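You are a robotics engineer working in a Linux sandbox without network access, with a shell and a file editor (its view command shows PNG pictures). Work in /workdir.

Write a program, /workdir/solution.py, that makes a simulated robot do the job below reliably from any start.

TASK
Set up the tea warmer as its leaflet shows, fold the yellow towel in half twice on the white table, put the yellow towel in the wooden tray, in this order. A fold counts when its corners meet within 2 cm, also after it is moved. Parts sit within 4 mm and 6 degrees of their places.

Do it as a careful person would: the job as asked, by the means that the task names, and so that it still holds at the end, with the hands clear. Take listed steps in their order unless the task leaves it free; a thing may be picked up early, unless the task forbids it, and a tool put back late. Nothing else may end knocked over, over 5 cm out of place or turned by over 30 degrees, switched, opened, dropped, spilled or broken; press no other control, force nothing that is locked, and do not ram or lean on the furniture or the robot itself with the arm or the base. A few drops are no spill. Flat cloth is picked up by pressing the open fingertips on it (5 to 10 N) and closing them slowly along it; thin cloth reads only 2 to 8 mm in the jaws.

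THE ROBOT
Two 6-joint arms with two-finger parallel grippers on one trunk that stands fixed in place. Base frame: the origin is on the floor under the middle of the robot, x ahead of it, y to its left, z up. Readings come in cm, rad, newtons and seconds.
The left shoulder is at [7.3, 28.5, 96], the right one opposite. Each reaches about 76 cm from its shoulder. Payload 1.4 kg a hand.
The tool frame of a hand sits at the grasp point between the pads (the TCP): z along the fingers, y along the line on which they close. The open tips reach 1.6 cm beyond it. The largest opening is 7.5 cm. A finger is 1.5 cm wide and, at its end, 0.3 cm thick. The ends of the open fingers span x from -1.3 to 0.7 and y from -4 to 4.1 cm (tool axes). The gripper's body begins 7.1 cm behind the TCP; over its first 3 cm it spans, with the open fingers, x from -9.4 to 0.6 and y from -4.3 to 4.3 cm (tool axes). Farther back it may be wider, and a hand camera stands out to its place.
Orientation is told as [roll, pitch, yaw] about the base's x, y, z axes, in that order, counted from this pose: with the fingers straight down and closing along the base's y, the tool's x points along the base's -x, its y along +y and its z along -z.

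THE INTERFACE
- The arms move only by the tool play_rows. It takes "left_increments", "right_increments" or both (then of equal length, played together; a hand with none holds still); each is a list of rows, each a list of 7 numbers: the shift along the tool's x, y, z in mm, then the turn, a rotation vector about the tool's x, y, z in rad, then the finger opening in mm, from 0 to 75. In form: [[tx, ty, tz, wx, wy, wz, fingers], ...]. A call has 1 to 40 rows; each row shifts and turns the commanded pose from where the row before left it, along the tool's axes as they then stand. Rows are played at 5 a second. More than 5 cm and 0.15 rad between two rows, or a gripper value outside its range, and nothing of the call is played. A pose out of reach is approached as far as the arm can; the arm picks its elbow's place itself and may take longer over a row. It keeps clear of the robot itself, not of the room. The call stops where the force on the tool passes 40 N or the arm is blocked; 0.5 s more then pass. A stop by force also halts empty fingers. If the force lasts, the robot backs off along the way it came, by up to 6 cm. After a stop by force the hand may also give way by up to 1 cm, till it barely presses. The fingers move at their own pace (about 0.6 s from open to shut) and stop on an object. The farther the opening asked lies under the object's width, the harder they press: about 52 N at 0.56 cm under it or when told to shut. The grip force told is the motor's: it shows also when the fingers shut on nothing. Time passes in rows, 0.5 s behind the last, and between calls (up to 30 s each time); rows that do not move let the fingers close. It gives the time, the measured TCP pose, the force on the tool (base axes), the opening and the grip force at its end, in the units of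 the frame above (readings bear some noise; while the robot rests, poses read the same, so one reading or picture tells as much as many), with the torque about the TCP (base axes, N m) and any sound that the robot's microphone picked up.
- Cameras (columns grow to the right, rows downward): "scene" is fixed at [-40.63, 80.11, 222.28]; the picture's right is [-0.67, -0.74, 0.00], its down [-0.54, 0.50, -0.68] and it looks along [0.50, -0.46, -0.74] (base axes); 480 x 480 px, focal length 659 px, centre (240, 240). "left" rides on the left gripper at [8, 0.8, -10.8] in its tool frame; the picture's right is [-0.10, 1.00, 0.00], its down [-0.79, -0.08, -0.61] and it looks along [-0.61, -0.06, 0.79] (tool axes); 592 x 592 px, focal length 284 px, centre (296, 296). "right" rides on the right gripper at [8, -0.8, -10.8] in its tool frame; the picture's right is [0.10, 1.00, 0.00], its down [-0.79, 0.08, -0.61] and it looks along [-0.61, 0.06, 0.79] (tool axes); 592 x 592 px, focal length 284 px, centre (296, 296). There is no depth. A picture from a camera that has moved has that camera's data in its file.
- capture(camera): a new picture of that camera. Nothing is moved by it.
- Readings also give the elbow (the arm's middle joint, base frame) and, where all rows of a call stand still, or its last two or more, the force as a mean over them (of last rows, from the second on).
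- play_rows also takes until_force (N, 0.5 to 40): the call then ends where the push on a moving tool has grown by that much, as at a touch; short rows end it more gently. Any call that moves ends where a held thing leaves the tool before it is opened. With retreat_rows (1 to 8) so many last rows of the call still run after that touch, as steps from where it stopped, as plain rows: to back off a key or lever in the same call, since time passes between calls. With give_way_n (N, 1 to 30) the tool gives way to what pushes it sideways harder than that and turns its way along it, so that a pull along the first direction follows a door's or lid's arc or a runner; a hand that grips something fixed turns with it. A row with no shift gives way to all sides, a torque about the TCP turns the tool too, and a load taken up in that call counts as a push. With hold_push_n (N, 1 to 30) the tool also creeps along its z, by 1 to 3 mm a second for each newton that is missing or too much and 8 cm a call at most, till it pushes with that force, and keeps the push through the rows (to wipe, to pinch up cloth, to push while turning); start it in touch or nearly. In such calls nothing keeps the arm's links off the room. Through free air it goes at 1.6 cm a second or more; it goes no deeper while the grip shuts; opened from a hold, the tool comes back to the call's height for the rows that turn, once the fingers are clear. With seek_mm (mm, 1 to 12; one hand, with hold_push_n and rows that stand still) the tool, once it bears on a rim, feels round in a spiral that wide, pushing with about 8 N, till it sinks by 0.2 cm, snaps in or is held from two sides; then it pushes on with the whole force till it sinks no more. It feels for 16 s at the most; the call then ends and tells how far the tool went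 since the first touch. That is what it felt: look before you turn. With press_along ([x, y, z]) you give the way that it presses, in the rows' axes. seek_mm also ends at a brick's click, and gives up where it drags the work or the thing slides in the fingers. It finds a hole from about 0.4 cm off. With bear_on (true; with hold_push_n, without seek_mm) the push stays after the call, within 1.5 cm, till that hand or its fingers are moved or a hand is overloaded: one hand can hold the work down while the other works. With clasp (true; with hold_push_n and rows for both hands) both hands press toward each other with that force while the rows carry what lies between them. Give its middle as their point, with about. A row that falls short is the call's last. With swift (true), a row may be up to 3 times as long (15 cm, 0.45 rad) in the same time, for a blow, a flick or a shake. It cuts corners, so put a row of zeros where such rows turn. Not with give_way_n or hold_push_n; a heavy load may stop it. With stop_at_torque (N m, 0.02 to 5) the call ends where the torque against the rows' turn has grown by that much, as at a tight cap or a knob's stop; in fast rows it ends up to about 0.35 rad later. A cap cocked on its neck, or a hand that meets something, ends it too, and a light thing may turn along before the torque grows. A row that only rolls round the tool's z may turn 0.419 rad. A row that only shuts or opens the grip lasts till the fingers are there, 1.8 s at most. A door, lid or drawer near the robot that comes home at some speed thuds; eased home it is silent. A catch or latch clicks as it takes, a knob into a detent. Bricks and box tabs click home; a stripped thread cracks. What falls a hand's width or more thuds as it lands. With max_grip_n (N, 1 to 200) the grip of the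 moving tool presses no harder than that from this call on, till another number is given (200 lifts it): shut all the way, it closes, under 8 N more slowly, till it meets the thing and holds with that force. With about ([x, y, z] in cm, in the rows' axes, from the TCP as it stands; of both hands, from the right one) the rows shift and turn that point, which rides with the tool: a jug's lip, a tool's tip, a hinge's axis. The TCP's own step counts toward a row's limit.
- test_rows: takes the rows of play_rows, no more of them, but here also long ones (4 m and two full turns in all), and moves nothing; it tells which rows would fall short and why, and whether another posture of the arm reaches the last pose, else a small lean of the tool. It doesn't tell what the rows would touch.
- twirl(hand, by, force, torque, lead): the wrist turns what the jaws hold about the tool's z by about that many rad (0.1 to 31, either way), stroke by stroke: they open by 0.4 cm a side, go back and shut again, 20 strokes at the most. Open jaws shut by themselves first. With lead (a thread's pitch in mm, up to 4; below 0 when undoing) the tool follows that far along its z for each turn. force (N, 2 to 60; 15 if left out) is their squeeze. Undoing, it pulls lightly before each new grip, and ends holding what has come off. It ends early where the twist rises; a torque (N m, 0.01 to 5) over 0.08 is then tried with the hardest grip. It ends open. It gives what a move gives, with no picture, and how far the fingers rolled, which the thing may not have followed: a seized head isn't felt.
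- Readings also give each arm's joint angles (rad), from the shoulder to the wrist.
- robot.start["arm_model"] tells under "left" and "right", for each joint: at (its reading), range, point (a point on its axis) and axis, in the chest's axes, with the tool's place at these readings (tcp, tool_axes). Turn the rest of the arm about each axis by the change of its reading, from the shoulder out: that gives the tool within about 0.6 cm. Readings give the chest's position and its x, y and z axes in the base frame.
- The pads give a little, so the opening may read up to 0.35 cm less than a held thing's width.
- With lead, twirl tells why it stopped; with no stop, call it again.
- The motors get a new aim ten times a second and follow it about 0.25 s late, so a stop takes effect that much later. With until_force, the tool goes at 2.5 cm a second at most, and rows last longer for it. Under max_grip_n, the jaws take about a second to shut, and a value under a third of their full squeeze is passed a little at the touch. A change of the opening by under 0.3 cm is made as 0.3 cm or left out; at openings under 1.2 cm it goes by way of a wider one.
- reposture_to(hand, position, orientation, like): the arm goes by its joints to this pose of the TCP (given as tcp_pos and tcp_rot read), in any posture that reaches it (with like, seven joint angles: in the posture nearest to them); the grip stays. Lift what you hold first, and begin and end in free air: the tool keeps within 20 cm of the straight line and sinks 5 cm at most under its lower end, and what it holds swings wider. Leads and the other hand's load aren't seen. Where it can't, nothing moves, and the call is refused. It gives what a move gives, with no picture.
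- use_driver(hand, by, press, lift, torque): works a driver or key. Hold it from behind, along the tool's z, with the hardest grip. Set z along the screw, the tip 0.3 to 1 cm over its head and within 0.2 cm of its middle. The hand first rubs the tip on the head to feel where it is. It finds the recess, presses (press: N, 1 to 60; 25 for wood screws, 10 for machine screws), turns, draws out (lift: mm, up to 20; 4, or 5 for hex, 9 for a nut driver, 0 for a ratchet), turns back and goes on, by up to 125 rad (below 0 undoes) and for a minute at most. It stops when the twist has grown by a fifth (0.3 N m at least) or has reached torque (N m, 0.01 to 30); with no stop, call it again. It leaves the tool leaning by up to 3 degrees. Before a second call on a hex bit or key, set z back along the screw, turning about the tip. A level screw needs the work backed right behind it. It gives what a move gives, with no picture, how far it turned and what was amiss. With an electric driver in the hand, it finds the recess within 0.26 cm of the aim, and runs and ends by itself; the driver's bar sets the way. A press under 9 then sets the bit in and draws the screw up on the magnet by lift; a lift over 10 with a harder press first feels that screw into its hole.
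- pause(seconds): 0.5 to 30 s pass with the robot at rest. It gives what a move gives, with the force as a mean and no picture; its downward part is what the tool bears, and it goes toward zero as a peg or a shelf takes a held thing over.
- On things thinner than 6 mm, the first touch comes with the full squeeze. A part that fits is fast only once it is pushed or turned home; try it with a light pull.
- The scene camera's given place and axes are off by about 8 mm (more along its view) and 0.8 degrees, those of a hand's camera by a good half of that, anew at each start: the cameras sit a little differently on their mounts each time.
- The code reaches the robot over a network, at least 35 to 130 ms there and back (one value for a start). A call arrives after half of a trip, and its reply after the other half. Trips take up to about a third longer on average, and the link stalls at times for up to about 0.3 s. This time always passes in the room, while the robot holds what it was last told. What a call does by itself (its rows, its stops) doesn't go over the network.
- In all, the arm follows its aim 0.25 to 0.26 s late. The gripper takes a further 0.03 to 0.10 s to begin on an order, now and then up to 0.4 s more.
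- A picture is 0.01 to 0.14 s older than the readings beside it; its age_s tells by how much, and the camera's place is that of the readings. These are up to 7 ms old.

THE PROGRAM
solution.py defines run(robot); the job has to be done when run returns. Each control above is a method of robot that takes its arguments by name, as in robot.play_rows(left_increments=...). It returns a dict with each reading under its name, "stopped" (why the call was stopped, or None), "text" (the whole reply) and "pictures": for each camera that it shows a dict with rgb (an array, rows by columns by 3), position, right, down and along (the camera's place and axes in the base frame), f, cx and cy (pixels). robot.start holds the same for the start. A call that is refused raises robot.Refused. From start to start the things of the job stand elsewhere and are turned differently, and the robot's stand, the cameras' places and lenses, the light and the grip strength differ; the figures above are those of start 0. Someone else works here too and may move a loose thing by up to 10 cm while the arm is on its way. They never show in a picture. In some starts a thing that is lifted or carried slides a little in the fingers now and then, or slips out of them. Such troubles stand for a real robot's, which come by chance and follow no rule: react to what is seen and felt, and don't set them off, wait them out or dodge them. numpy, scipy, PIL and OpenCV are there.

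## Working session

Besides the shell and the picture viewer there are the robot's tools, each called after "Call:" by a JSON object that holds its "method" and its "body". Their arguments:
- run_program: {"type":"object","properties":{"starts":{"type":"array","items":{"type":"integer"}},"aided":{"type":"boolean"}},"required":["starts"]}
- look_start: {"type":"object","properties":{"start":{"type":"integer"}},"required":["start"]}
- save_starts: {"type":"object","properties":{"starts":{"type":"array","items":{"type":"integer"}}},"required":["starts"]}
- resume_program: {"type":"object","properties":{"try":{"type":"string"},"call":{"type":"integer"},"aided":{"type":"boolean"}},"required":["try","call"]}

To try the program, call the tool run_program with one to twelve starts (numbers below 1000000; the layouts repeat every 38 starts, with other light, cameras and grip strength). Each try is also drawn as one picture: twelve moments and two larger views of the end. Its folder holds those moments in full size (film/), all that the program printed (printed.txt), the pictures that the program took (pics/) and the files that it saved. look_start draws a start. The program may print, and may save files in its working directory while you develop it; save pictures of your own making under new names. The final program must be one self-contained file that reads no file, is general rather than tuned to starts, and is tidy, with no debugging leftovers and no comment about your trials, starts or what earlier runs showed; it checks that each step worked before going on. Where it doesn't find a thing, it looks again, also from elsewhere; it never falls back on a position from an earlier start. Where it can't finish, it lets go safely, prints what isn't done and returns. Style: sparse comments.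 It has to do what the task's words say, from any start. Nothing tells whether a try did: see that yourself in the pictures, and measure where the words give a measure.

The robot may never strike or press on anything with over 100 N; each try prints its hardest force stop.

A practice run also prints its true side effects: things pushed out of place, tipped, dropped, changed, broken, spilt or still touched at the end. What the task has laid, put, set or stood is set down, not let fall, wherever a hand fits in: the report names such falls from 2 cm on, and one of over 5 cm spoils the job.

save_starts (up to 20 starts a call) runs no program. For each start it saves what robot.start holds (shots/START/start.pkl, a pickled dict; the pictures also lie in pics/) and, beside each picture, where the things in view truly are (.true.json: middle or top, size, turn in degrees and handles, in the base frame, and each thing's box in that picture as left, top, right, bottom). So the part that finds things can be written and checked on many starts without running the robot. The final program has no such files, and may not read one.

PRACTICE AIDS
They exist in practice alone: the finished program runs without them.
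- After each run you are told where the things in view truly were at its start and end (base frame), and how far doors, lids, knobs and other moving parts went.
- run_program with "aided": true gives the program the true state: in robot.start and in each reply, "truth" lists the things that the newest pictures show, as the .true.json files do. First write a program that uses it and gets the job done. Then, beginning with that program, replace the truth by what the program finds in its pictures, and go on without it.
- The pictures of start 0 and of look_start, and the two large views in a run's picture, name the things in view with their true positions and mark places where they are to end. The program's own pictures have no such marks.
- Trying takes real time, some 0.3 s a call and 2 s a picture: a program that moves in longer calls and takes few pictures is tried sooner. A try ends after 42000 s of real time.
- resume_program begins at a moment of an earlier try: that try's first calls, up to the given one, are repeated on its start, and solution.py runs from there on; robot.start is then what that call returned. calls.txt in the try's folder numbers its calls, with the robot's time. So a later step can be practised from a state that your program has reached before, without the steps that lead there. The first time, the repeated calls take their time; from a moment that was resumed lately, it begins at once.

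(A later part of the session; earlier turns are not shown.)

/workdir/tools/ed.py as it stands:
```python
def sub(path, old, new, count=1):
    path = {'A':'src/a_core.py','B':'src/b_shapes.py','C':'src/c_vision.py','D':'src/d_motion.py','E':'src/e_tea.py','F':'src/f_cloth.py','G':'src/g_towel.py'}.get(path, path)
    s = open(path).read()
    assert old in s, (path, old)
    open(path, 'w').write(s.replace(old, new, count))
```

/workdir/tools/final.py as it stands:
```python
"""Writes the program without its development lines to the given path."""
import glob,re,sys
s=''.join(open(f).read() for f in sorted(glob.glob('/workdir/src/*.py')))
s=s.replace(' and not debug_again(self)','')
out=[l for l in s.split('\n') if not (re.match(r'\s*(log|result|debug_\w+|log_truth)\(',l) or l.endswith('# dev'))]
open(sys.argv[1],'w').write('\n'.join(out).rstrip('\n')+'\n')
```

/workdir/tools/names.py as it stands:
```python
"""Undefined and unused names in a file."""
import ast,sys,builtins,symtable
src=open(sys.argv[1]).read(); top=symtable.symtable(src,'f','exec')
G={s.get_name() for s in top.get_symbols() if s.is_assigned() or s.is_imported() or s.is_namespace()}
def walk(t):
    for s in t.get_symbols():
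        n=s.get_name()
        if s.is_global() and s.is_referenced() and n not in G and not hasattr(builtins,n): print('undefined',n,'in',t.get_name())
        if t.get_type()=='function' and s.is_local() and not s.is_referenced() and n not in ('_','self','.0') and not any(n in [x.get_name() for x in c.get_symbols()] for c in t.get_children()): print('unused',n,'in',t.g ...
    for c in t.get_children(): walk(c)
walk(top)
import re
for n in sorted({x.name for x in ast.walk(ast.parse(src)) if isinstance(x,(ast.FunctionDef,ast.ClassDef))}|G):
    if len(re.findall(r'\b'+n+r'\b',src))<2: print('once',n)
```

```bash
cd /workdir && python - <<'EOF'
import sys; sys.path.insert(0,'/workdir/tools')
from ed import sub
sub('E', """            self.things['infuser'].fixed = thing.name == 'lid'  # the lid will hide most of it
""", """            self.things['infuser'].fixed = thing.name == 'lid'  # mostly hidden parts are not followed any more
            self.warmer.fixed = self.things['grate'].fixed = self.things['teapot'] in self.placed
""")
EOF
sed -n 330,642p src/g_towel.py
```

```text
        log('RESULT ends', near, far)
        ends = [2 * end for end in (near, far) if end is not None]  # one may be hidden, or hang over the table's edge
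        return min(map(abs, ends + ([near - far] if len(ends) == 2 else [])), default=0.0)

    def rim(self, x):
        """The point of the inner edge of the tray's right wall at that x, and the way into the tray."""
        inward = heading(wrap(yaw_of(self.tray.pose), 180) + 90)[:2]
        point = self.tray.pose[:2, 3] - 9.9 * inward
        return point - leftward(inward) * (x - point[0]) / inward[1], inward

    def within_both_reach(self, offsets, bearing):
        """The farthest place for the towel's middle where both hands get at it."""
        sheet = self.sheet
        point, inward = self.rim(sheet.middle[0])
        room = (point - sheet.middle) @ inward - self.size[1] / 2
        aside = room - np.clip(0.6 + room / 2, 1.2, 2.2)  # toward the tray, away from the dish
        for pull in np.arange(0, 9.5, 0.5):
            goal = sheet.middle + [-pull, aside]
            poses = [self.hand_at(arm, goal + offsets[arm], z, bearing - 90 * arm.sign) for arm in offsets for z in (0, 5)]
            if self.world.clearance(poses, 5.0).min() > 1.3 and min(-T[2, 2] for T in poses) > 0.88:
                break
        return goal

    def measure(self):
        """Surveys the spread towel; where it seems to have got shorter, it is smoothed out first."""
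        for _ in range(4):
            self.sheet = Sheet(self.survey(), self.corners, 0.15)
            if self.size is None:
                self.brink, self.size = self.corners[:2, 0].min() - 4, sides(self.corners)
            if sides(self.corners)[0] > self.size[0] - 0.8:
                return
            self.smooth_out()
            self.corners = self.sheet.place(self.sheet.outline)
        raise Failed('the towel does not lie flat')

    def lift_by_middle(self):
        """Brings the towel within reach of both hands, which then take it at the middle of its sides."""
        for _ in range(6):
            try:
                if self.sheet is None:
                    self.find()
                    self.measure()
                side = (self.sheet.outline[0] + self.sheet.outline[3]) / 2
                offsets = {arm: arm.sign * (side - 2 * unit(side)) - [0.1, 0.5] for arm in self.worker.arms}
                bearing = bearing_of(side) - 90 - 12
                self.slide(self.left, self.within_both_reach(offsets, bearing), bearing_of(self.rim(0)[1]) - bearing_of(side))
                if self.gather(offsets, bearing):
                    return
                self.smooth_out()
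            except Moved:
                log('RESULT ! towel moved')
                self.worker.withdraw()
                self.sheet = None
        raise Failed('cannot gather the towel')

    def first_fold(self):
        """Both hands gather a ridge across the middle, lift it and lay the hanging towel down toward the robot."""
        worker, arms, jut = self.worker, self.worker.arms, JUT + 0.5
        self.lift_by_middle()
        C = self.sheet.outline
        side, half = (C[0] + C[3]) / 2, norm(C[3] + C[2] - C[1] - C[0]) / 4
        crease = max(self.brink + 5, self.tray.pose[0, 3] - 16, 32)
        point, left = self.rim(crease + half / 2)
        forward, tips = -leftward(left), [tip_of(arm) for arm in arms]
        end = point + left * (jut - norm(side)) - forward * (half / 2 - 2)
        square = upright(np.mean(tips, axis=0), bearing_of(left) - bearing_of(tips[0] - tips[1])) @ pose(-np.mean(tips, axis=0))
        grips = {arm: raised(square @ arm.pose, -2) for arm in arms}
        self.carry({arm: [raised(arm.pose, z) for z in (0.5 * half, half + 1)] for arm in arms}, 1.8)
        self.lay(grips, -forward, half - 2, end)
        self.let_go(arms, -forward, 1.5, 2.0)
        self.corners = end + np.array([(0, 1), (0, -1), (1, -1), (1, 1)]) * [half, norm(side)] @ np.array([forward, left]) - 2 * forward
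        worker.park(self.right)
        self.corners = self.strip()
        if abs(sides(self.corners) - self.size * [0.5, 1] + [0, jut]).max() > 3:
            raise Failed('the first fold came out askew')

    def strip(self):
        """The once folded towel's corners, taken from the part that lies flat."""
        plan = self.survey(0.4, 1)
        point, inward = self.rim(self.corners[:, 0].mean())
        plan.cloth &= (map_points(np.moveaxis(np.indices(MAP_SHAPE), 0, -1)) - point) @ inward < -9
        C = plan.box()
        left = unit(C[0] + C[3] - C[1] - C[2])
        C[[0, 3]] += np.outer((point - C[[0, 3]]) @ inward / (left @ inward), left)
        log('RESULT strip', sides(C).round(1), C.ravel().round(1), truth_of(self)[0][:, :2].ravel())
        return C

    def jut(self, x):
        """How much of the lower layer juts over the tray's rim at that x, as seen from inside the tray."""
        view = self.worker.look(self.left, self.tray)
        (point, inward), along, lengths = self.rim(x), np.arange(-5, 5, 0.1), np.arange(1.2, 4, 0.05)
        inside, height = (np.interp(lengths, DROOP[0], values) for values in DROOP[1:])
        places = np.r_[point, TABLE] - along[:, None, None] * np.r_[leftward(inward), 0] + np.c_[np.outer(inside, inward), height]
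        cloth = not_wood(cv2.remap(view.image, (view.project(places)[0] - 0.5).astype(np.float32), None, cv2.INTER_LINEAR))
        im = view.rgb.copy()  # dev
        for q, c in zip(view.project(places)[0][::10, ::4].reshape(-1, 2), cloth[::10, ::4].ravel()): cv2.circle(im, (int(q[0]), int(q[1])), 1, (0, 0, 255) if c else (255, 0, 0), -1)  # dev
        cv2.imwrite('plan_%03d.jpg' % self.worker.robot.n, im[:330, 150:480, ::-1])  # dev
        juts = 1.2 + 0.05 * cloth.sum(1)
        log('RESULT jut', self.worker.robot.n, np.round([np.median(juts[abs(along - a) < 0.8]) for a in (-4, -2, 0, 2, 4)], 2), 'true', truth_of(self)[0][[0, 3], 0] - x, (truth_of(self)[0][[0, 3], :2] - point) @ inward, truth_of(self)[0][[0, 3], 2] - 74, 'cam', ((view.pose[:2, 3] - point) @ inward).round(1), (view.pose[2, 3] - 74).round(1))
        return np.median(juts[abs(along) < 1.5])

    def shift_strip(self, x, distance):
        """Draws the towel that much farther over the rim, or back from it."""
        worker, arm = self.worker, self.left
        point, inward = self.rim(x + 1)
        arm.opening, at = 0.0, self.hand_at(arm, point - (9 if distance > 0 else 26) * inward, 0.4, bearing_of(inward) - 90, 12)
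        worker.travel(arm, raised(at, 4))
        self.press(arm, at, 4)
        before = arm.pose  # dev
        way = inward * np.sign(distance)
        goal = shifted(arm.pose, np.r_[way * (abs(distance) + 0.3), 0])
        for _ in range(3):
            if gap(arm.pose, goal)[:2] @ way > 0.1:
                worker.move(arm, goal, 0.5)
        log('RESULT drawn', round(distance, 2), (arm.pose - before)[:3, 3])
        worker.lift(arm, 6)

    def scoop(self, x):
        """Slips one finger under the end that lies on the tray's rim, and grips both layers."""
        worker, arm, roll, missed = self.worker, self.left, 55, False

        def hand(u, z):
            point, inward = self.rim(x)
            return sidelong(on_table(point + u * inward, z), bearing_of(inward) - 90, 20, roll, SCOOP_OPENING)

        for attempt in range(8):
            arm.opening = SCOOP_OPENING
            worker.travel(arm, hand(6, 4))
            excess = self.jut(x) - JUT
            if excess > 0.4 and attempt % 4 < 3:  # a longer end droops, and the finger would only push it away
                self.shift_strip(x, -min(excess, 1.2))
            elif excess < -0.5 + 0.4 * missed and attempt % 4 < 3:
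                self.shift_strip(x, 0.8)
                missed = False
            else:
                worker.move(arm, hand(3.2, 2.8))
                worker.settle(arm, hand(3.2, 1.4), 0.2, 0.2)
                debug_scoop(self, x, 'start')
                worker.move(arm, hand(0.15, 1.4), 0.5)
                debug_scoop(self, x, 'in')
                self.slide_jaws([arm], 0.0, 2, np.r_[self.rim(x)[1], 0] * np.cos(np.radians(roll)) / 2)
                debug_scoop(self, x, 'shut')
                if arm.width > 0.13:
                    return
                self.slide_jaws([arm], 1.5, 2)
                worker.move(arm, hand(4.5, 2.8), 0.8)
                missed = True
        raise Failed('cannot get a hold on the end of the towel')

    def far_corner(self, C, forward, across):
        """The far corner of the end that stays down. The held flap may hide it, so it has to agree with the near one."""
        plan, axes = self.see(self.left, 0.4), np.array([forward, across])
        near, far = (plan.corner(C, i, 6.0) for i in (1, 2))
        expected = C[2] + ((-1.8, 0.6) @ axes if near is None else near - C[1] + (-1.15, 0.45) @ axes)
        miss = axes @ (far - expected) if far is not None else np.zeros(2)
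        log('RESULT far corner', miss, expected + (miss * (abs(miss) < (1.5, 0.8))) @ axes - truth_of(self)[0][2, :2])
        return expected + (miss * (abs(miss) < (1.5, 0.8))) @ axes

    def overhang(self, forward):
        """How far beyond the fingertips the held flap will end, by its stripes right under the camera."""
        arm, sheet, usual, aside = self.left, self.sheet, 3.9, 3.65
        plan, tip = self.see(arm, 1.3), tip_of(arm)[:2]
        C, back = sheet.outline, (tip - apply(arm.pose, arm.mount[:3, 3])[:2]) @ forward
        left = unit(C[0] + C[3])
        point, angle = C[0] + (HOLD - aside) * unit(C[3] - C[0]) - (back + usual) * left, bearing_of(forward) - bearing_of(left)
        expected, patch = tip - back * forward + aside * leftward(forward), grid((-2, 5), (-3.5, 3.5), 0.25)
        place, _, likeness = sheet.plan.match(plan, sheet.origin + point, patch, expected, angle, BY_PATTERN)
        beyond = (place + turned(C[0] - point, angle) - tip) @ forward
        log('RESULT overhang', round(beyond, 2), (place - expected).round(2), round(likeness, 2), 'back', round(back, 1))
        return beyond if likeness > 0.4 else usual

    def draw(self, forward, point, steps, speed):
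        """Leads the left fingertips, on their side, through steps of: how far ahead of the point, height and roll."""
        yaw = bearing_of(forward) + 90
        self.carry({self.left: [sidelong(on_table(point + ahead * forward, z), yaw, 20, roll) for ahead, z, roll in steps]}, speed)

    def lay_flap(self, forward, across, corner):
        """Brings the held end down on the other one, whose far corner is given."""
        arm, end, rolls = self.left, corner + (HOLD - 1.5) * across, np.arange(15, 32, 4)
        room = arm.room([sidelong(on_table(end + 1.5 * across - 3 * forward, 3), bearing_of(forward) + 90, 20, roll) for roll in rolls])
        roll = rolls[np.argmax(np.r_[room[:-1], 1] > 0.15)]
        self.draw(forward, end, ((-8.9, 4.5, 45), (-5.7, 2.3, 45)), 1.0)
        goal = end - forward * (self.overhang(forward) - 0.2)
        plan, point, patch = self.see(arm, 0.5), end + 4 * across, turned(grid((-2, 2.5), (-2, 2.5), 0.25), bearing_of(forward))
        for _ in range(3):  # the flap may drag the lower half along
            self.draw(forward, goal, [(-0.2, 2.3, 45)], 0.5)
            before, plan = plan, self.see(arm, 0.5)
            place, _, likeness = before.match(plan, point, patch, point + 0.7 * forward, 0, BY_PATTERN)
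            dragged = (place - point) @ forward
            log('RESULT dragged', round(dragged, 2), round(likeness, 2))
            if dragged < 0.4 or likeness < 0.7:
                break
            goal = goal + 0.8 * dragged * forward
        self.draw(forward, goal, ((0, 2.1, roll), (0, 1.5, roll)), 1.0)
        tip = tip_of(arm)  # dev
        self.let_go([arm], forward, 4.5, 3.0)
        log('RESULT landed', (tip - on_table(goal)).round(1), (truth_of(self)[0] - tip)[:, :2].ravel().round(1))
        result(self, 'released')

    def stroke_flat(self, forward, across, corner, length):
        """Strokes the flap's far and near corners outward, in case they have curled."""
        self.left.opening, far, near = 0.0, corner + 2 * across, corner + length * across
        self.draw(forward, far, ((-1, 7, 32), (-8, 6, 32), (-7, 1.9, 32), (0.5, 1.6, 32), (1.5, 6, 32)), 1.2)
        result(self, 'stroked')
        steps, yaw = ((-8, -8, 6), (-8, -8, 2.1), (-4, -4, 2.1), (0, 0.5, 2.1), (1, 1, 6)), bearing_of(forward) + 90
        self.carry({self.left: [sidelong(on_table(near + u * across + v * forward, z), yaw, 20, 20) for u, v, z in steps]}, 1.0)

    def second_fold(self):
        """The left hand takes the end off the rim and carries it over to the other end."""
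        C = self.corners.copy()
        forward, across = unit(C[1] + C[2] - C[0] - C[3]), unit(C[1] - C[2])
        self.scoop(C[3, 0] - HOLD - 0.2)
        self.draw(forward, tip_of(self.left)[:2], ((0, 6, 45), (2, 8, 45), (6, 9, 45), (16, 8, 45)), 1.5)
        corner = self.far_corner(C, forward, across)
        self.lay_flap(forward, across, corner)
        self.stroke_flat(forward, across, corner, norm(C[1] - C[2]))
        C[[0, 3]] = (C[[0, 3]] + C[[1, 2]]) / 2
        self.corners = C
        self.sheet = Sheet(self.survey(0.8, 1), self.corners, 0.8)
        log('RESULT folded', sides(self.corners).round(1))
        if abs(sides(self.corners) - self.size / 2).max() > 3:
            raise Failed('the second fold came out askew')

    def turn_round(self):
        """Turns the folded towel's first crease toward the tray: drawn by that side, the layers stay together."""
        sheet = self.sheet
        C, inward, arm = self.corners, self.rim(sheet.middle[0])[1], self.nearer_hand()
        goal = sheet.middle + [np.clip(self.tray.pose[0, 3] - sheet.middle[0], -3, 3), 0]
        try:
            self.slide(arm, goal, wrap(bearing_of(inward) - bearing_of(C[0] + C[1] - C[2] - C[3])), 5, 12)
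        except Moved:
            self.worker.withdraw()
            return self.find()
        self.corners = ordered(sheet.place(sheet.outline))
        if arm is self.right:
            self.worker.park(arm)

    def take(self, inside, roll):
        """Slips one finger along the table under the folded towel's left side, and grips all its layers."""
        worker, arm, C, opening = self.worker, self.left, self.corners, WIDE
        out, point = unit(C[0] + C[3] - C[1] - C[2]), (C[0] + C[3]) / 2
        arm.opening, yaw = 0.0, bearing_of(out) - 90
        worker.travel(arm, worker.viewpoint(arm, on_table(point - 2 * out), 22, yaw - 90))
        beyond = self.see(arm, 0.8).edge(point, out)
        if beyond is None:
            return False
        point, arm.opening = point + out * beyond, opening

        def hand(ahead, z):
            return arm.within_reach([sidelong(on_table(point + out * ahead, z), yaw, 15, roll, opening)], FINGERTIP)[0]

        worker.travel(arm, hand(2, 5))
        worker.move(arm, hand(1.2, 2))
        worker.settle(arm, hand(1.2, 0.6), 0.2, 0.3, 2)
        push = dict(hold_push_n=2, press_along=(-arm.pose[2, :3]).tolist())
        T = arm.pose  # dev
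        worker.jaws(arm, *[opening] * 6, **push)
        log('RESULT touched', round(beyond, 1), (arm.pose - T)[:3, 3], arm.force)
        worker.move(arm, shifted(arm.pose, np.r_[-out * (1.2 + inside), 0]), 0.5, **push)
        log('RESULT under', (arm.pose - T)[:3, 3], arm.force)
        debug_picture(self, arm)
        self.ease([arm])
        self.slide_jaws([arm], 0.0, 2, -0.2 * np.r_[out, 0])  # so the upper finger does not rake the top layers outward
        log('RESULT taken', arm.width); result(self, 'taken')
        if arm.width > 0.15:
            return True
        worker.jaws(arm, opening, opening)
        worker.move(arm, hand(2, 5))
        return False

    def into_tray(self):
        """Draws the folded towel over the rim."""
        arm, roll = self.left, 58
        self.turn_round()
        result(self, 'turned')
        for inside in (1.1, 1.6, 2.1):
            if self.take(inside, roll):
                break
            self.survey(0.8)
        else:
            raise Failed('cannot get a hold on the folded towel')
        middle = self.tray.pose[0, 3]
        rim, inward = self.rim(np.clip(tip_of(arm)[0], middle - 1, middle + 1))

        def over(u, z, roll):
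            return sidelong(on_table(rim + u * inward, z), bearing_of(inward) - 90, 15, roll)

        self.carry({arm: [raised(arm.pose, 1), over(-7, 3, roll), over(-2, 5.5, roll), over(8, 5.5, roll)]}, 1.2)
        result(self, 'on rim')
        self.carry({arm: [over(15.5, 5, roll)]}, 1.2)
        result(self, 'inside')
        self.carry({arm: [over(14.9, 3, 25), over(14.7, 1.8, 20)]}, 1.0)
        self.slide_jaws([arm], 1.6, 1)
        self.carry({arm: [shifted(arm.pose, np.r_[inward * u, z]) for u, z in ((1, 1.5), (3.5, 3.5), (5, 8))]}, 1.0)
        log('RESULT tail', ((truth_of(self)[0][:, :2] - rim) @ inward).round(1), truth_of(self)[0][:, 2] - 74)
        for _ in range(3):
            covered, draped = self.in_tray()
            log('RESULT in tray', round(covered, 2), round(draped, 2))
            if covered < 0.3:
                break
            if draped < 0.1:
                return
            self.shove(arm, self.tray.pose[:2, 3] + inward, 2 * inward)
        raise Failed('the towel does not lie inside the tray')

    def in_tray(self):
        """The shares of the tray's floor and of its right wall's top that are covered."""
        arm, (point, inward) = self.left, self.rim(self.tray.pose[0, 3])
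        arm.opening = 0.0
        self.worker.travel(arm, self.worker.viewpoint(arm, on_table(point + 5 * inward), 28, 20))
        view, axes = self.worker.look(arm), np.array([leftward(inward), inward])
        places = (np.insert(point + grid((-12, 12), across, 0.3) @ axes, 2, TABLE + z, axis=1) for across, z in (((1, 19), 1), ((-0.4, -0.2), 2.5)))
        return [np.mean(lookup(not_wood(view.image), view.project(X)[0])) for X in places]
```

```bash
cd /workdir && python tools/final.py solution.py && python tools/names.py solution.py | head -20; wc -l solution.py; grep -nE "log\(|truth|debug|# dev|result\(|open\(|imwrite" solution.py | head; head -30 solution.py; mkdir -p keep; cp solution.py keep/final_v1.py
```

```text
unused marks in body_room
unused pivot in within_reach
unused u in lathe
unused margin in lambda
unused x in finger_cloud
unused step in block
unused finger in both_fingers
unused opening in both_fingers
unused b in camera_mount
unused view in trusted
unused also in trusted
unused labels in rendering
unused yaw in turns
unused speed in follow
unused first in follow
unused target in viewpoint
unused yaw in viewpoint
unused slant in viewpoint
unused ahead in viewpoint
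unused base in look
2121 solution.py
527:    images = np.log(view.image + 0.25), view.image * 1.6
783:            rim = np.log(cv2.remap(view.image, at[..., 0], at[..., 1], cv2.INTER_LINEAR).mean(1) + 0.05)
"""Sets up the tea warmer, folds the towel twice and lays it in the tray. Lengths are in cm."""
from collections import namedtuple
from itertools import product

import cv2
import numpy as np
from scipy import ndimage
from scipy.interpolate import CubicSpline
from scipy.spatial import ConvexHull, cKDTree
from scipy.spatial.transform import Rotation as Rot

TABLE = 74.0  # the world frame is tied to the table top; the hand cameras find how far off the arms read it
UP = np.array([0.0, 0.0, 1.0])
DOWNWARD = np.diag([-1.0, 1.0, -1.0])
norm = np.linalg.norm


class Failed(Exception):
    pass


class Slipped(Exception):
    pass


class Moved(Exception):
    pass


# ---------------------------------------------------------------- poses
```

Call:
{"method": "run_program", "body": {"starts": [219,220,221,222,223,224,225,226,227,228,229,230], "aided": false}}

```text
start 219: the program ran to its end; ended at 585 s after 378 calls; force stops 0; side effects: none; picture: runs/113_start219/film.png
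truly, at the start (base frame, cm): green tea warmer middle [54.0, -29.5, 76.5], turned -45.0 degrees; tealight middle [42.4, -33.3, 74.8], turned -89.0 degrees; cross grate middle [37.3, -46.4, 74.6], turned -50.0 degrees; green teapot middle [53.1, -51.0, 78.4], turned -179.0 degrees; ginger piece middle [35.5, -33.1, 74.8], turned -79.0 degrees; steel infuser middle [53.0, -40.5, 77.0], turned -90.0 degrees; blooming tea ball middle [39.5, -25.6, 76.0], turned -80.0 degrees; green teapot lid middle [44.0, -62.5, 75.9], turned 76.0 degrees; yellow towel middle [51.5, -2.1, 74.1], its own corners [[35.4, 16.2, 74.2], [36.6, -20.0, 74.3], [66.7, -19.9, 74.1], [65.5, 16.4, 74.1]], 100% lying open; white table top [56.5, -13.0, 74.0], turned -90.0 degrees; towel tray top [50.3, 27.9, 74.5], turned 3.0 degrees; wooden tray middle [50.3, 27.9, 75.2], turned 3.0 degrees; little dish middle [39.5, -25.6, 74.6], turned -80.0 degrees; gingerbread roof middle [31.5, -85.5, 75.2], turned 0.0 degrees; lower tree half middle [45.5, -81.1, 78.7], turned -90.0 degrees; gingerbread fence middle [40.5, -85.5, 76.9], turned -90.0 degrees
truly, at the end (base frame, cm): green tea warmer middle [54.0, -29.5, 76.5], turned -45.0 degrees; tealight middle [54.1, -29.5, 75.4], turned -89.0 degrees; cross grate middle [53.9, -29.5, 78.8], turned -45.0 degrees; green teapot middle [53.8, -29.5, 83.8], turned -134.0 degrees; green teapot lid middle [54.0, -29.5, 89.6], turned 96.0 degrees; yellow towel middle [49.3, 27.1, 75.0], its own corners [[41.6, 19.0, 75.3], [41.7, 19.2, 74.6], [40.9, 19.3, 74.7], [41.6, 19.5, 75.0]], 26% lying open; white table top [56.5, -13.0, 74.0], turned -90.0 degrees; towel tray top [50.3, 27.8, 74.5], turned 3.0 degrees; little dish middle [39.5, -25.6, 74.6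], turned -80.0 degrees; wooden tray middle [50.3, 27.8, 75.2], turned 3.0 degrees

start 220: the program ran to its end; ended at 604 s after 362 calls; force stops 0; side effects: none; picture: runs/113_start220/film.png
truly, at the start (base frame, cm): green tea warmer middle [49.0, -19.5, 76.5], turned -45.0 degrees; tealight middle [33.4, -22.6, 74.8], turned -79.0 degrees; cross grate middle [32.4, -33.0, 74.6], turned -41.0 degrees; green teapot middle [47.8, -41.3, 78.4], turned 179.0 degrees; ginger piece middle [28.1, -53.4, 74.8], turned -91.0 degrees; steel infuser middle [48.0, -30.5, 77.0], turned -90.0 degrees; blooming tea ball middle [31.5, -15.1, 76.0], turned -93.0 degrees; green teapot lid middle [36.4, -52.5, 75.9], turned -166.0 degrees; yellow towel middle [46.5, 7.9, 74.1], its own corners [[30.4, 26.2, 74.2], [31.6, -10.0, 74.3], [61.7, -9.9, 74.1], [60.5, 26.4, 74.1]], 100% lying open; white table top [51.5, -3.0, 74.0], turned -90.0 degrees; towel tray top [46.5, 38.5, 74.5], turned 0.0 degrees; little dish middle [31.5, -15.1, 74.6], turned -93.0 degrees; teapot leaflet middle [68.9, -33.0, 85.4], turned -90.0 degrees
truly, at the end (base frame, cm): green tea warmer middle [49.0, -19.5, 76.5], turned -45.0 degrees; tealight middle [48.9, -19.6, 75.4], turned -79.0 degrees; cross grate middle [49.1, -19.4, 78.8], turned -45.0 degrees; green teapot middle [49.0, -19.5, 83.8], turned -134.0 degrees; green teapot lid middle [49.1, -19.5, 89.6], turned -136.0 degrees; yellow towel middle [46.0, 39.1, 75.0], its own corners [[38.0, 31.0, 75.2], [38.2, 31.5, 74.6], [37.5, 31.6, 74.7], [38.2, 31.7, 75.0]], 26% lying open; white table top [51.5, -3.0, 74.0], turned -90.0 degrees; towel tray top [46.5, 38.2, 74.5], turned 1.0 degrees; wooden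 tray middle [46.5, 38.2, 75.2], turned 1.0 degrees; little dish middle [31.5, -15.1, 74.6], turned -93.0 degrees; lower tree half middle [40.5, -71.1, 78.7], turned -90.0 degrees; gingerbread fence middle [35.5, -75.5, 76.9], turned -90.0 degrees; gingerbread roof middle [26.5, -75.5, 75.2], turned 0.0 degrees

start 221: the program ran to its end; ended at 577 s after 376 calls; force stops 0; side effects: none; picture: runs/113_start221/film.png
truly, at the start (base frame, cm): green tea warmer middle [44.0, -19.5, 76.5], turned -45.0 degrees; tealight middle [32.2, -24.1, 74.8], turned -85.0 degrees; cross grate middle [28.5, -32.4, 74.6], turned -34.0 degrees; green teapot middle [44.0, -42.6, 78.4], turned 178.0 degrees; ginger piece middle [37.1, -52.1, 74.8], turned -20.0 degrees; steel infuser middle [43.2, -31.3, 77.0], turned -97.0 degrees; blooming tea ball middle [25.0, -18.0, 76.0], turned -91.0 degrees; green teapot lid middle [25.0, -51.4, 75.9], turned -178.0 degrees; yellow towel middle [41.5, 7.9, 74.1], its own corners [[25.4, 26.2, 74.2], [26.6, -10.0, 74.3], [56.7, -9.9, 74.1], [55.5, 26.4, 74.1]], 100% lying open; white table top [46.5, -3.0, 74.0], turned -90.0 degrees; towel tray top [41.5, 38.5, 74.5], turned 0.0 degrees; little dish middle [25.0, -18.0, 74.6], turned -91.0 degrees; teapot leaflet middle [63.9, -33.0, 85.4], turned -90.0 degrees; wooden tray middle [41.5, 38.5, 75.2], turned 0.0 degrees
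truly, at the end (base frame, cm): green tea warmer middle [44.0, -19.5, 76.5], turned -45.0 degrees; tealight middle [44.1, -19.4, 75.4], turned -125.0 degrees; cross grate middle [44.0, -19.5, 78.8], turned -45.0 degrees; green teapot middle [43.8, -19.4, 83.8], turned -135.0 degrees; green teapot lid middle [44.1, -19.4, 89.6], turned -158.0 degrees; yellow towel middle [43.4, 39.7, 75.0], its own corners [[34.6, 32.4, 75.2], [35.4, 32.2, 74.6], [34.6, 32.5, 74.8], [34.8, 33.4, 74.9]], 26% lying open; white table top [46.5, -3.0, 74.0], turned -90.0 degrees; towel tray top [41.5, 38.1, 74.5], turned 1.0 degrees; wooden tray middle [41.5, 38.1, 75.2], turned 1.0 degrees; little dish middle [25.0, -18.0, 74.6], turned -91.0 degrees; lower tree half middle [35.5, -71.1, 78.7], turned -90.0 degrees; teapot leaflet middle [63.9, -33.0, 85.4], turned -90.0 degrees; gingerbread fence middle [30.5, -75.5, 76.9], turned -90.0 degrees; gingerbread wall middle [40.5, -75.5, 78.4], turned -90.0 degrees; gingerbread roof middle [21.5, -75.5, 75.2], turned 0.0 degrees; biscuit rack middle [38.0, -75.5, 74.8], turned -90.0 degrees

start 222: the program ran to its end; ended at 579 s after 381 calls; force stops 0; side effects: none; picture: runs/113_start222/film.png
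truly, at the start (base frame, cm): green tea warmer middle [59.0, -29.5, 76.5], turned -45.0 degrees; tealight middle [46.8, -34.4, 74.8], turned -60.0 degrees; cross grate middle [44.0, -43.0, 74.6], turned -45.0 degrees; green teapot middle [57.7, -51.6, 78.4], turned -180.0 degrees; ginger piece middle [38.2, -16.1, 74.8], turned 153.0 degrees; steel infuser middle [58.0, -40.5, 77.0], turned -90.0 degrees; blooming tea ball middle [42.1, -25.3, 76.0], turned -87.0 degrees; green teapot lid middle [41.2, -58.3, 75.9], turned -90.0 degrees; yellow towel middle [56.5, -2.1, 74.1], its own corners [[40.4, 16.2, 74.2], [41.6, -20.0, 74.3], [71.7, -19.9, 74.1], [70.5, 16.4, 74.1]], 100% lying open; white table top [61.5, -13.0, 74.0], turned -90.0 degrees; towel tray top [54.9, 27.6, 74.5], turned 2.0 degrees; little dish middle [42.1, -25.3, 74.6], turned -87.0 degrees; wooden tray middle [54.9, 27.6, 75.2], turned 2.0 degrees
truly, at the end (base frame, cm): green tea warmer middle [59.0, -29.5, 76.5], turned -45.0 degrees; tealight middle [58.9, -29.5, 75.4], turned -41.0 degrees; cross grate middle [59.0, -29.6, 78.8], turned -45.0 degrees; green teapot middle [58.8, -29.6, 83.8], turned -134.0 degrees; green teapot lid middle [59.0, -29.4, 89.6], turned -70.0 degrees; yellow towel middle [53.9, 27.8, 75.1], its own corners [[45.2, 21.1, 75.4], [45.3, 21.2, 74.6], [44.9, 21.0, 74.7], [45.0, 21.4, 75.1]], 27% lying open; white table top [61.5, -13.0, 74.0], turned -90.0 degrees; towel tray top [54.8, 27.5, 74.5], turned 2.0 degrees; little dish middle [42.1, -25.3, 74.6], turned -87.0 degrees; wooden tray middle [54.8, 27.5, 75.2], turned 2.0 degrees

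start 223: the program ran to its end; ended at 554 s after 378 calls; force stops 0; side effects: none; picture: runs/113_start223/film.png
truly, at the start (base frame, cm): green tea warmer middle [44.0, -19.5, 76.5], turned -45.0 degrees; tealight middle [31.3, -23.0, 74.8], turned -83.0 degrees; cross grate middle [27.5, -31.6, 74.6], turned -39.0 degrees; green teapot middle [43.9, -43.6, 78.4], turned -179.0 degrees; ginger piece middle [28.3, -28.0, 74.8], turned -85.0 degrees; steel infuser middle [47.1, -32.3, 77.0], turned -87.0 degrees; blooming tea ball middle [27.4, -15.0, 76.0], turned -101.0 degrees; green teapot lid middle [28.3, -50.4, 75.9], turned -84.0 degrees; yellow towel middle [41.5, 7.9, 74.1], its own corners [[25.4, 26.2, 74.2], [26.6, -10.0, 74.3], [56.7, -9.9, 74.1], [55.5, 26.4, 74.1]], 100% lying open; white table top [46.5, -3.0, 74.0], turned -90.0 degrees; towel tray top [41.5, 38.5, 74.5], turned 0.0 degrees; little dish middle [27.4, -15.0, 74.6], turned -101.0 degrees; wooden tray middle [41.5, 38.5, 75.2], turned 0.0 degrees; teapot leaflet middle [63.9, -33.0, 85.4], turned -90.0 degrees
truly, at the end (base frame, cm): green tea warmer middle [44.0, -19.5, 76.5], turned -45.0 degrees; tealight middle [44.0, -19.6, 75.4], turned -122.0 degrees; cross grate middle [44.0, -19.5, 78.8], turned 45.0 degrees; green teapot middle [44.0, -19.6, 83.8], turned -134.0 degrees; steel infuser middle [44.0, -19.5, 85.4], turned -87.0 degrees; green teapot lid middle [44.0, -19.5, 89.6], turned -54.0 degrees; yellow towel middle [42.8, 38.4, 74.9], its own corners [[34.9, 30.0, 75.2], [35.1, 30.7, 74.6], [34.4, 30.9, 74.8], [35.2, 30.8, 75.0]], 27% lying open; white table top [46.5, -3.0, 74.0], turned -90.0 degrees; towel tray top [41.5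, 38.4, 74.5], turned 0.0 degrees; wooden tray middle [41.5, 38.4, 75.2], turned 0.0 degrees; little dish middle [27.4, -15.0, 74.6], turned -101.0 degrees; lower tree half middle [35.5, -71.1, 78.7], turned -90.0 degrees; teapot leaflet middle [63.9, -33.0, 85.4], turned -90.0 degrees; gingerbread wall middle [40.5, -75.5, 78.4], turned -90.0 degrees; biscuit rack middle [38.0, -75.5, 74.8], turned -90.0 degrees; gingerbread gable middle [45.5, -75.5, 79.7], turned -90.0 degrees

start 224: the program ran to its end; ended at 600 s after 388 calls; force stops 0; side effects: none; picture: runs/113_start224/film.png
truly, at the start (base frame, cm): green tea warmer middle [59.0, -14.5, 76.5], turned -45.0 degrees; tealight middle [46.7, -18.7, 74.8], turned -90.0 degrees; cross grate middle [43.4, -26.0, 74.6], turned -40.0 degrees; green teapot middle [58.9, -37.0, 78.4], turned 180.0 degrees; ginger piece middle [47.7, -27.3, 74.8], turned -78.0 degrees; steel infuser middle [58.0, -25.5, 77.0], turned -90.0 degrees; blooming tea ball middle [45.4, -9.0, 76.0], turned -86.0 degrees; green teapot lid middle [42.7, -44.3, 75.9], turned 121.0 degrees; yellow towel middle [56.5, 12.9, 74.1], its own corners [[40.4, 31.2, 74.2], [41.6, -5.0, 74.3], [71.7, -4.9, 74.1], [70.5, 31.4, 74.1]], 100% lying open; white table top [61.5, 2.0, 74.0], turned -90.0 degrees; towel tray top [54.1, 43.7, 74.5], turned 1.0 degrees; little dish middle [45.4, -9.0, 74.6], turned -86.0 degrees; gingerbread roof middle [36.5, -70.5, 75.2], turned 0.0 degrees; lower tree half middle [50.5, -66.1, 78.7], turned -90.0 degrees; gingerbread fence middle [45.5, -70.5, 76.9], turned -90.0 degrees; pointed tree half middle [50.5, -74.9, 79.0], turned -90.0 degrees
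truly, at the end (base frame, cm): green tea warmer middle [59.0, -14.5, 76.5], turned -45.0 degrees; tealight middle [59.0, -14.5, 75.4], turned -146.0 degrees; cross grate middle [58.9, -14.5, 78.8], turned -45.0 degrees; green teapot middle [58.8, -14.5, 83.8], turned -133.0 degrees; green teapot lid middle [59.1, -14.5, 89.6], turned 141.0 degrees; yellow towel middle [54.5, 44.3, 74.9], its own corners [[47.7, 35.0, 75.2], [47.7, 35.7, 74.6], [47.0, 35.7, 74.7], [47.9, 35.8, 75.0]], 27% lying open; white table top [61.5, 2.0, 74.0], turned -90.0 degrees; towel tray top [54.0, 43.3, 74.5], turned 1.0 degrees; wooden tray middle [54.0, 43.3, 75.2], turned 1.0 degrees; gingerbread roof middle [36.5, -70.5, 75.2], turned 0.0 degrees; lower tree half middle [50.5, -66.1, 78.7], turned -90.0 degrees; gingerbread fence middle [45.5, -70.5, 76.9], turned -90.0 degrees; little dish middle [45.4, -9.0, 74.6], turned -86.0 degrees

start 225: the program ran to its end; ended at 563 s after 381 calls; force stops 0; side effects: none; picture: runs/113_start225/film.png
truly, at the start (base frame, cm): green tea warmer middle [54.0, -24.5, 76.5], turned -45.0 degrees; tealight middle [41.3, -26.9, 74.8], turned -91.0 degrees; cross grate middle [38.3, -36.2, 74.6], turned -37.0 degrees; green teapot middle [53.9, -47.0, 78.4], turned 180.0 degrees; ginger piece middle [35.2, -51.6, 74.8], turned -122.0 degrees; steel infuser middle [55.6, -36.3, 77.0], turned -86.0 degrees; blooming tea ball middle [37.4, -18.9, 76.0], turned -83.0 degrees; green teapot lid middle [50.5, -58.1, 75.9], turned 168.0 degrees; yellow towel middle [51.5, 2.9, 74.1], its own corners [[35.4, 21.2, 74.2], [36.6, -15.0, 74.3], [66.7, -14.9, 74.1], [65.5, 21.4, 74.1]], 100% lying open; white table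 top [56.5, -8.0, 74.0], turned -90.0 degrees; towel tray top [51.5, 33.5, 74.5], turned 0.0 degrees; little dish middle [37.4, -18.9, 74.6], turned -83.0 degrees; teapot leaflet middle [73.9, -38.0, 85.4], turned -90.0 degrees
truly, at the end (base frame, cm): green tea warmer middle [54.0, -24.5, 76.5], turned -45.0 degrees; tealight middle [53.9, -24.4, 75.4], turned -62.0 degrees; cross grate middle [53.8, -24.5, 78.8], turned -45.0 degrees; green teapot middle [53.9, -24.5, 83.8], turned -133.0 degrees; green teapot lid middle [54.0, -24.4, 89.6], turned 178.0 degrees; yellow towel middle [51.3, 34.1, 75.0], its own corners [[43.4, 26.2, 75.3], [43.5, 26.2, 74.6], [42.6, 26.7, 74.8], [43.6, 27.0, 75.0]], 26% lying open; white table top [56.5, -8.0, 74.0], turned -90.0 degrees; towel tray top [51.5, 33.4, 74.5], turned 0.0 degrees; little dish middle [37.4, -18.9, 74.6], turned -83.0 degrees; wooden tray middle [51.5, 33.4, 75.2], turned 0.0 degrees

start 226: the program ran to its end; ended at 554 s after 350 calls; force stops 0; side effects: none; picture: runs/113_start226/film.png
truly, at the start (base frame, cm): green tea warmer middle [49.0, -24.5, 76.5], turned -45.0 degrees; tealight middle [36.9, -28.2, 74.8], turned -84.0 degrees; cross grate middle [32.0, -41.7, 74.6], turned -48.0 degrees; green teapot middle [51.9, -51.5, 78.4], turned 82.0 degrees; ginger piece middle [31.6, -27.0, 74.8], turned -76.0 degrees; steel infuser middle [48.5, -35.6, 77.0], turned -89.0 degrees; blooming tea ball middle [33.2, -20.1, 76.0], turned -82.0 degrees; green teapot lid middle [32.7, -57.7, 75.9], turned -88.0 degrees; yellow towel middle [46.5, 2.9, 74.1], its own corners [[30.4, 21.2, 74.2], [31.6, -15.0, 74.3], [61.7, -14.9, 74.1], [60.5, 21.4, 74.1]],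 100% lying open; white table top [51.5, -8.0, 74.0], turned -90.0 degrees; towel tray top [44.3, 32.8, 74.5], turned 2.0 degrees; little dish middle [33.2, -20.1, 74.6], turned -82.0 degrees; wooden tray middle [44.3, 32.8, 75.2], turned 2.0 degrees; teapot leaflet middle [68.9, -38.0, 85.4], turned -90.0 degrees
truly, at the end (base frame, cm): green tea warmer middle [49.0, -24.5, 76.5], turned -45.0 degrees; tealight middle [49.0, -24.4, 75.4], turned -84.0 degrees; cross grate middle [48.9, -24.4, 78.8], turned -45.0 degrees; green teapot middle [48.8, -24.7, 83.8], turned -133.0 degrees; yellow towel middle [42.8, 33.2, 75.0], its own corners [[34.9, 24.9, 75.3], [35.2, 25.5, 74.6], [34.5, 25.7, 74.8], [34.8, 25.9, 75.0]], 26% lying open; white table top [51.5, -8.0, 74.0], turned -90.0 degrees; towel tray top [44.2, 32.7, 74.5], turned 3.0 degrees; wooden tray middle [44.2, 32.7, 75.2], turned 3.0 degrees; little dish middle [33.2, -20.1, 74.6], turned -82.0 degrees; lower tree half middle [40.5, -76.1, 78.7], turned -90.0 degrees; teapot leaflet middle [68.9, -38.0, 85.4], turned -90.0 degrees

start 227: the program ran to its end; ended at 578 s after 372 calls; force stops 0; side effects: none; picture: runs/113_start227/film.png
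truly, at the start (base frame, cm): green tea warmer middle [49.0, -24.5, 76.5], turned -45.0 degrees; tealight middle [36.5, -27.2, 74.8], turned -87.0 degrees; cross grate middle [33.4, -37.1, 74.6], turned -43.0 degrees; green teapot middle [47.8, -51.9, 78.4], turned 175.0 degrees; ginger piece middle [40.4, -39.7, 74.8], turned -78.0 degrees; steel infuser middle [49.0, -37.2, 77.0], turned -119.0 degrees; blooming tea ball middle [35.0, -19.3, 76.0], turned -110.0 degrees; green teapot lid middle [31.8, -54.4, 75.9], turned 176.0 degrees; yellow towel middle [46.5, 2.9, 74.1], its own corners [[30.4, 21.2, 74.2], [31.6, -15.0, 74.3], [61.7, -14.9, 74.1], [60.5, 21.4, 74.1]], 100% lying open; white table top [51.5, -8.0, 74.0], turned -90.0 degrees; towel tray top [47.6, 33.2, 74.5], turned 0.0 degrees; little dish middle [35.0, -19.3, 74.6], turned -110.0 degrees; wooden tray middle [47.6, 33.2, 75.2], turned 0.0 degrees; teapot leaflet middle [68.9, -38.0, 85.4], turned -90.0 degrees
truly, at the end (base frame, cm): green tea warmer middle [49.0, -24.5, 76.5], turned -45.0 degrees; tealight middle [48.9, -24.6, 75.4], turned -87.0 degrees; cross grate middle [48.9, -24.5, 78.8], turned -45.0 degrees; green teapot middle [49.0, -24.5, 83.8], turned -134.0 degrees; green teapot lid middle [48.9, -24.5, 89.6], turned -165.0 degrees; yellow towel middle [46.9, 33.3, 74.9], its own corners [[38.9, 25.5, 75.3], [39.4, 25.5, 74.6], [38.7, 25.5, 74.7], [38.9, 25.2, 75.0]], 28% lying open; white table top [51.5, -8.0, 74.0], turned -90.0 degrees; towel tray top [47.5, 33.0, 74.5], turned 1.0 degrees; wooden tray middle [47.5, 33.0, 75.2], turned 1.0 degrees; little dish middle [35.0, -19.3, 74.6], turned -110.0 degrees; lower tree half middle [40.5, -76.1, 78.7], turned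 -90.0 degrees; teapot leaflet middle [68.9, -38.0, 85.4], turned -90.0 degrees

start 228: the program ran to its end; ended at 567 s after 352 calls; force stops 0; side effects: none; picture: runs/113_start228/film.png
truly, at the start (base frame, cm): green tea warmer middle [54.0, -29.5, 76.5], turned -45.0 degrees; tealight middle [42.5, -33.0, 74.8], turned -90.0 degrees; cross grate middle [36.8, -40.8, 74.6], turned -44.0 degrees; green teapot middle [51.0, -53.8, 78.4], turned 178.0 degrees; ginger piece middle [42.6, -41.6, 74.8], turned -91.0 degrees; steel infuser middle [55.2, -42.9, 77.0], turned -95.0 degrees; blooming tea ball middle [38.7, -25.1, 76.0], turned -98.0 degrees; green teapot lid middle [35.3, -60.5, 75.9], turned 89.0 degrees; yellow towel middle [51.5, -2.1, 74.1], its own corners [[35.4, 16.2, 74.2], [36.6, -20.0, 74.3], [66.7, -19.9, 74.1], [65.5, 16.4, 74.1]], 100% lying open; white table top [56.5, -13.0, 74.0], turned -90.0 degrees; towel tray top [52.2, 27.4, 74.5], turned 0.0 degrees; little dish middle [38.7, -25.1, 74.6], turned -98.0 degrees; wooden tray middle [52.2, 27.4, 75.2], turned 0.0 degrees; gingerbread roof middle [31.5, -85.5, 75.2], turned 0.0 degrees; lower tree half middle [45.5, -81.1, 78.7], turned -90.0 degrees; gingerbread fence middle [40.5, -85.5, 76.9], turned -90.0 degrees
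truly, at the end (base frame, cm): green tea warmer middle [54.0, -29.5, 76.5], turned -45.0 degrees; tealight middle [53.9, -29.5, 75.4], turned -111.0 degrees; cross grate middle [53.9, -29.5, 78.8], turned -45.0 degrees; green teapot middle [53.9, -29.6, 83.8], turned -134.0 degrees; green teapot lid middle [54.1, -29.5, 89.6], turned 110.0 degrees; yellow towel middle [52.1, 28.3, 75.1], its own corners [[44.0, 20.8, 75.3], [43.9, 21.3, 74.6], [43.3, 21.3, 74.7], [43.6, 21.3, 75.0]], 27% lying open; white table top [56.5, -13.0, 74.0], turned -90.0 degrees; towel tray top [52.2, 27.5, 74.5], turned -1.0 degrees; little dish middle [38.7, -25.1, 74.6], turned -98.0 degrees; wooden tray middle [52.2, 27.5, 75.2], turned -1.0 degrees

start 229: the program ran to its end; ended at 567 s after 360 calls; force stops 0; side effects: none; picture: runs/113_start229/film.png
truly, at the start (base frame, cm): green tea warmer middle [49.0, -24.5, 76.5], turned -45.0 degrees; tealight middle [37.5, -28.0, 74.8], turned -90.0 degrees; cross grate middle [33.6, -41.2, 74.6], turned -54.0 degrees; green teapot middle [48.4, -49.0, 78.4], turned -174.0 degrees; ginger piece middle [37.0, -22.2, 74.8], turned -85.0 degrees; steel infuser middle [52.2, -36.5, 77.0], turned -101.0 degrees; blooming tea ball middle [30.6, -19.1, 76.0], turned -87.0 degrees; green teapot lid middle [31.6, -55.9, 75.9], turned -101.0 degrees; yellow towel middle [46.5, 2.9, 74.1], its own corners [[30.4, 21.2, 74.2], [31.6, -15.0, 74.3], [61.7, -14.9, 74.1], [60.5, 21.4, 74.1]], 100% lying open; white table top [51.5, -8.0, 74.0], turned -90.0 degrees; towel tray top [45.1, 33.1, 74.5], turned 3.0 degrees; little dish middle [30.6, -19.1, 74.6], turned -87.0 degrees; wooden tray middle [45.1, 33.1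, 75.2], turned 3.0 degrees; teapot leaflet middle [68.9, -38.0, 85.4], turned -90.0 degrees
truly, at the end (base frame, cm): green tea warmer middle [49.0, -24.5, 76.5], turned -45.0 degrees; tealight middle [49.0, -24.5, 75.4], turned -90.0 degrees; cross grate middle [48.9, -24.5, 78.8], turned -45.0 degrees; green teapot middle [48.8, -24.5, 83.8], turned -134.0 degrees; green teapot lid middle [48.9, -24.5, 89.6], turned -81.0 degrees; yellow towel middle [43.7, 33.8, 75.1], its own corners [[35.9, 25.7, 75.3], [36.8, 25.3, 74.6], [36.0, 25.5, 74.8], [36.1, 26.4, 75.0]], 27% lying open; white table top [51.5, -8.0, 74.0], turned -90.0 degrees; towel tray top [45.1, 33.1, 74.5], turned 3.0 degrees; wooden tray middle [45.1, 33.1, 75.2], turned 3.0 degrees; little dish middle [30.6, -19.1, 74.6], turned -87.0 degrees; lower tree half middle [40.5, -76.1, 78.7], turned -90.0 degrees; teapot leaflet middle [68.9, -38.0, 85.4], turned -90.0 degrees

start 230: the program ran to its end; ended at 540 s after 363 calls; force stops 0; side effects: none; picture: runs/113_start230/film.png
truly, at the start (base frame, cm): green tea warmer middle [54.0, -24.5, 76.5], turned -45.0 degrees; tealight middle [42.3, -26.7, 74.8], turned -85.0 degrees; cross grate middle [37.0, -39.5, 74.6], turned -41.0 degrees; green teapot middle [51.7, -51.4, 78.4], turned -172.0 degrees; ginger piece middle [34.2, -28.8, 74.8], turned -87.0 degrees; steel infuser middle [51.6, -36.6, 77.0], turned -94.0 degrees; blooming tea ball middle [39.9, -19.5, 76.0], turned -99.0 degrees; green teapot lid middle [35.8, -56.7, 75.9], turned -76.0 degrees; yellow towel middle [51.5, 2.9, 74.1], its own corners [[35.4, 21.2, 74.2], [36.6, -15.0, 74.3], [66.7, -14.9, 74.1], [65.5, 21.4, 74.1]], 100%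 lying open; white table top [56.5, -8.0, 74.0], turned -90.0 degrees; towel tray top [52.9, 33.0, 74.5], turned -1.0 degrees; little dish middle [39.9, -19.5, 74.6], turned -99.0 degrees; gingerbread roof middle [31.5, -80.5, 75.2], turned 0.0 degrees; wooden tray middle [52.9, 33.0, 75.2], turned -1.0 degrees; lower tree half middle [45.5, -76.1, 78.7], turned -90.0 degrees; gingerbread fence middle [40.5, -80.5, 76.9], turned -90.0 degrees
truly, at the end (base frame, cm): green tea warmer middle [54.0, -24.5, 76.5], turned -45.0 degrees; tealight middle [53.9, -24.5, 75.4], turned -85.0 degrees; cross grate middle [54.0, -24.5, 78.8], turned -45.0 degrees; green teapot middle [53.9, -24.6, 83.8], turned -134.0 degrees; green teapot lid middle [54.0, -24.5, 89.6], turned -57.0 degrees; yellow towel middle [53.1, 34.2, 75.0], its own corners [[46.4, 25.1, 75.3], [46.8, 25.3, 74.6], [46.2, 25.4, 74.8], [46.4, 25.7, 75.0]], 26% lying open; white table top [56.5, -8.0, 74.0], turned -90.0 degrees; towel tray top [52.9, 33.1, 74.5], turned -1.0 degrees; little dish middle [39.9, -19.5, 74.6], turned -99.0 degrees; wooden tray middle [52.9, 33.1, 75.2], turned -1.0 degrees
```

View /workdir/runs/113_start226/film.png

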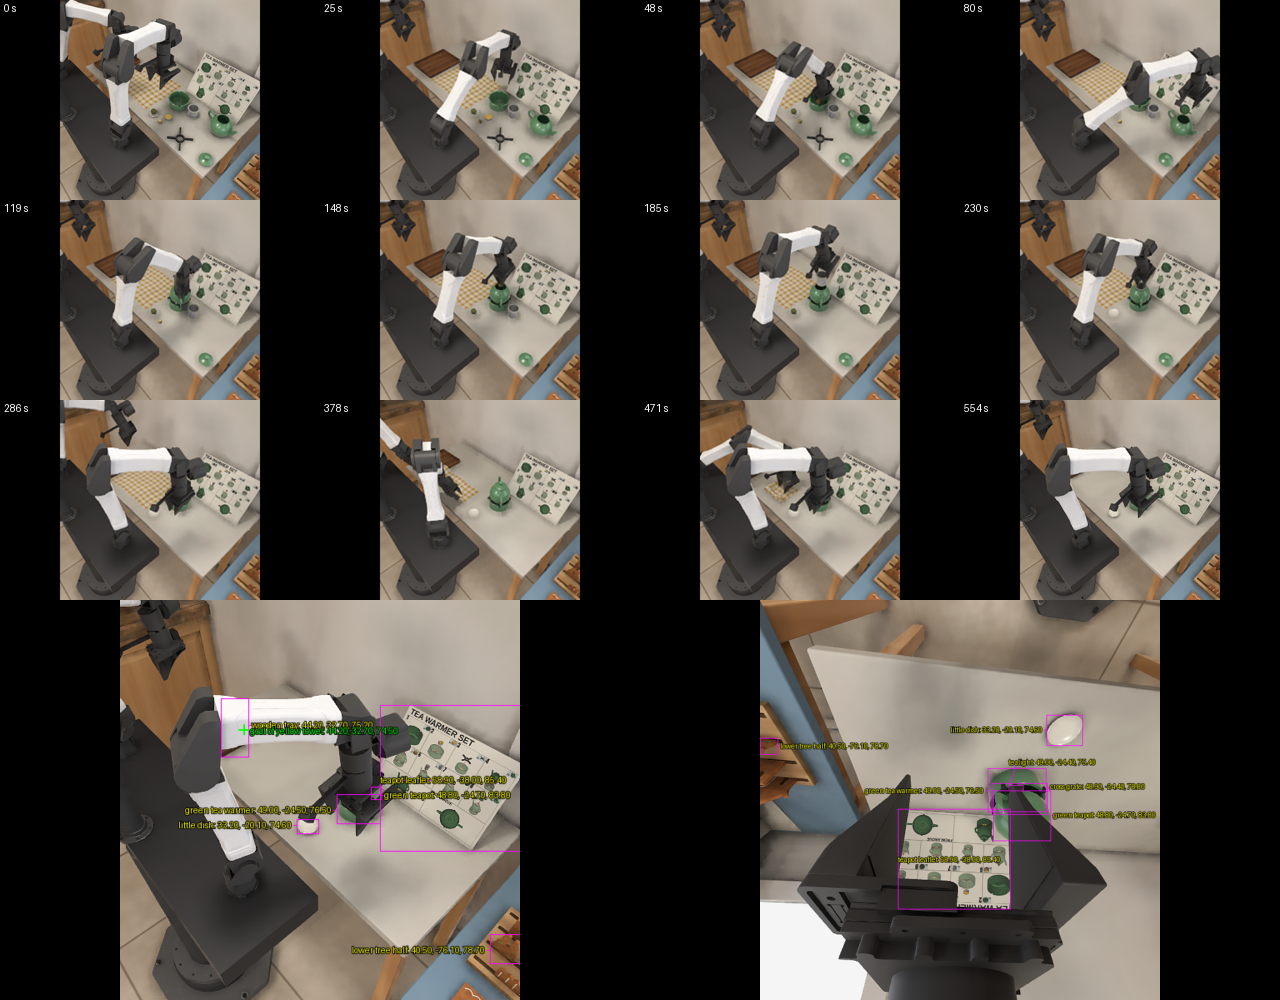

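```bash
cd /workdir; cat runs/113_*/printed.txt | head; ls runs/113_start226 runs/113_start226/film; python - <<'EOF'
import cv2,numpy as np,glob
ims=[]
for d in sorted(glob.glob('runs/113_*')):
    f=sorted(glob.glob(d+'/pics/*right.png'))[-1]; im=cv2.resize(cv2.imread(f)[0:300,140:440],(260,260)); cv2.putText(im,d[-3:],(3,15),0,.5,(0,0,255),1); 
    f=sorted(glob.glob(d+'/pics/*left.png'))[-1]; im2=cv2.resize(cv2.imread(f)[0:330,40:540],(260,172))
    ims.append(np.vstack([im,im2]))
cv2.imwrite('view/m.png',np.vstack([np.hstack(ims[:6]),np.hstack(ims[6:])]))
EOF
```

```text
runs/113_start226:
calls.txt
film
film.png
pics
printed.txt
solution.py

runs/113_start226/film:
00_0s.png
01_25s.png
02_48s.png
03_80s.png
04_119s.png
05_148s.png
06_185s.png
07_230s.png
08_286s.png
09_378s.png
10_471s.png
11_554s.png
```

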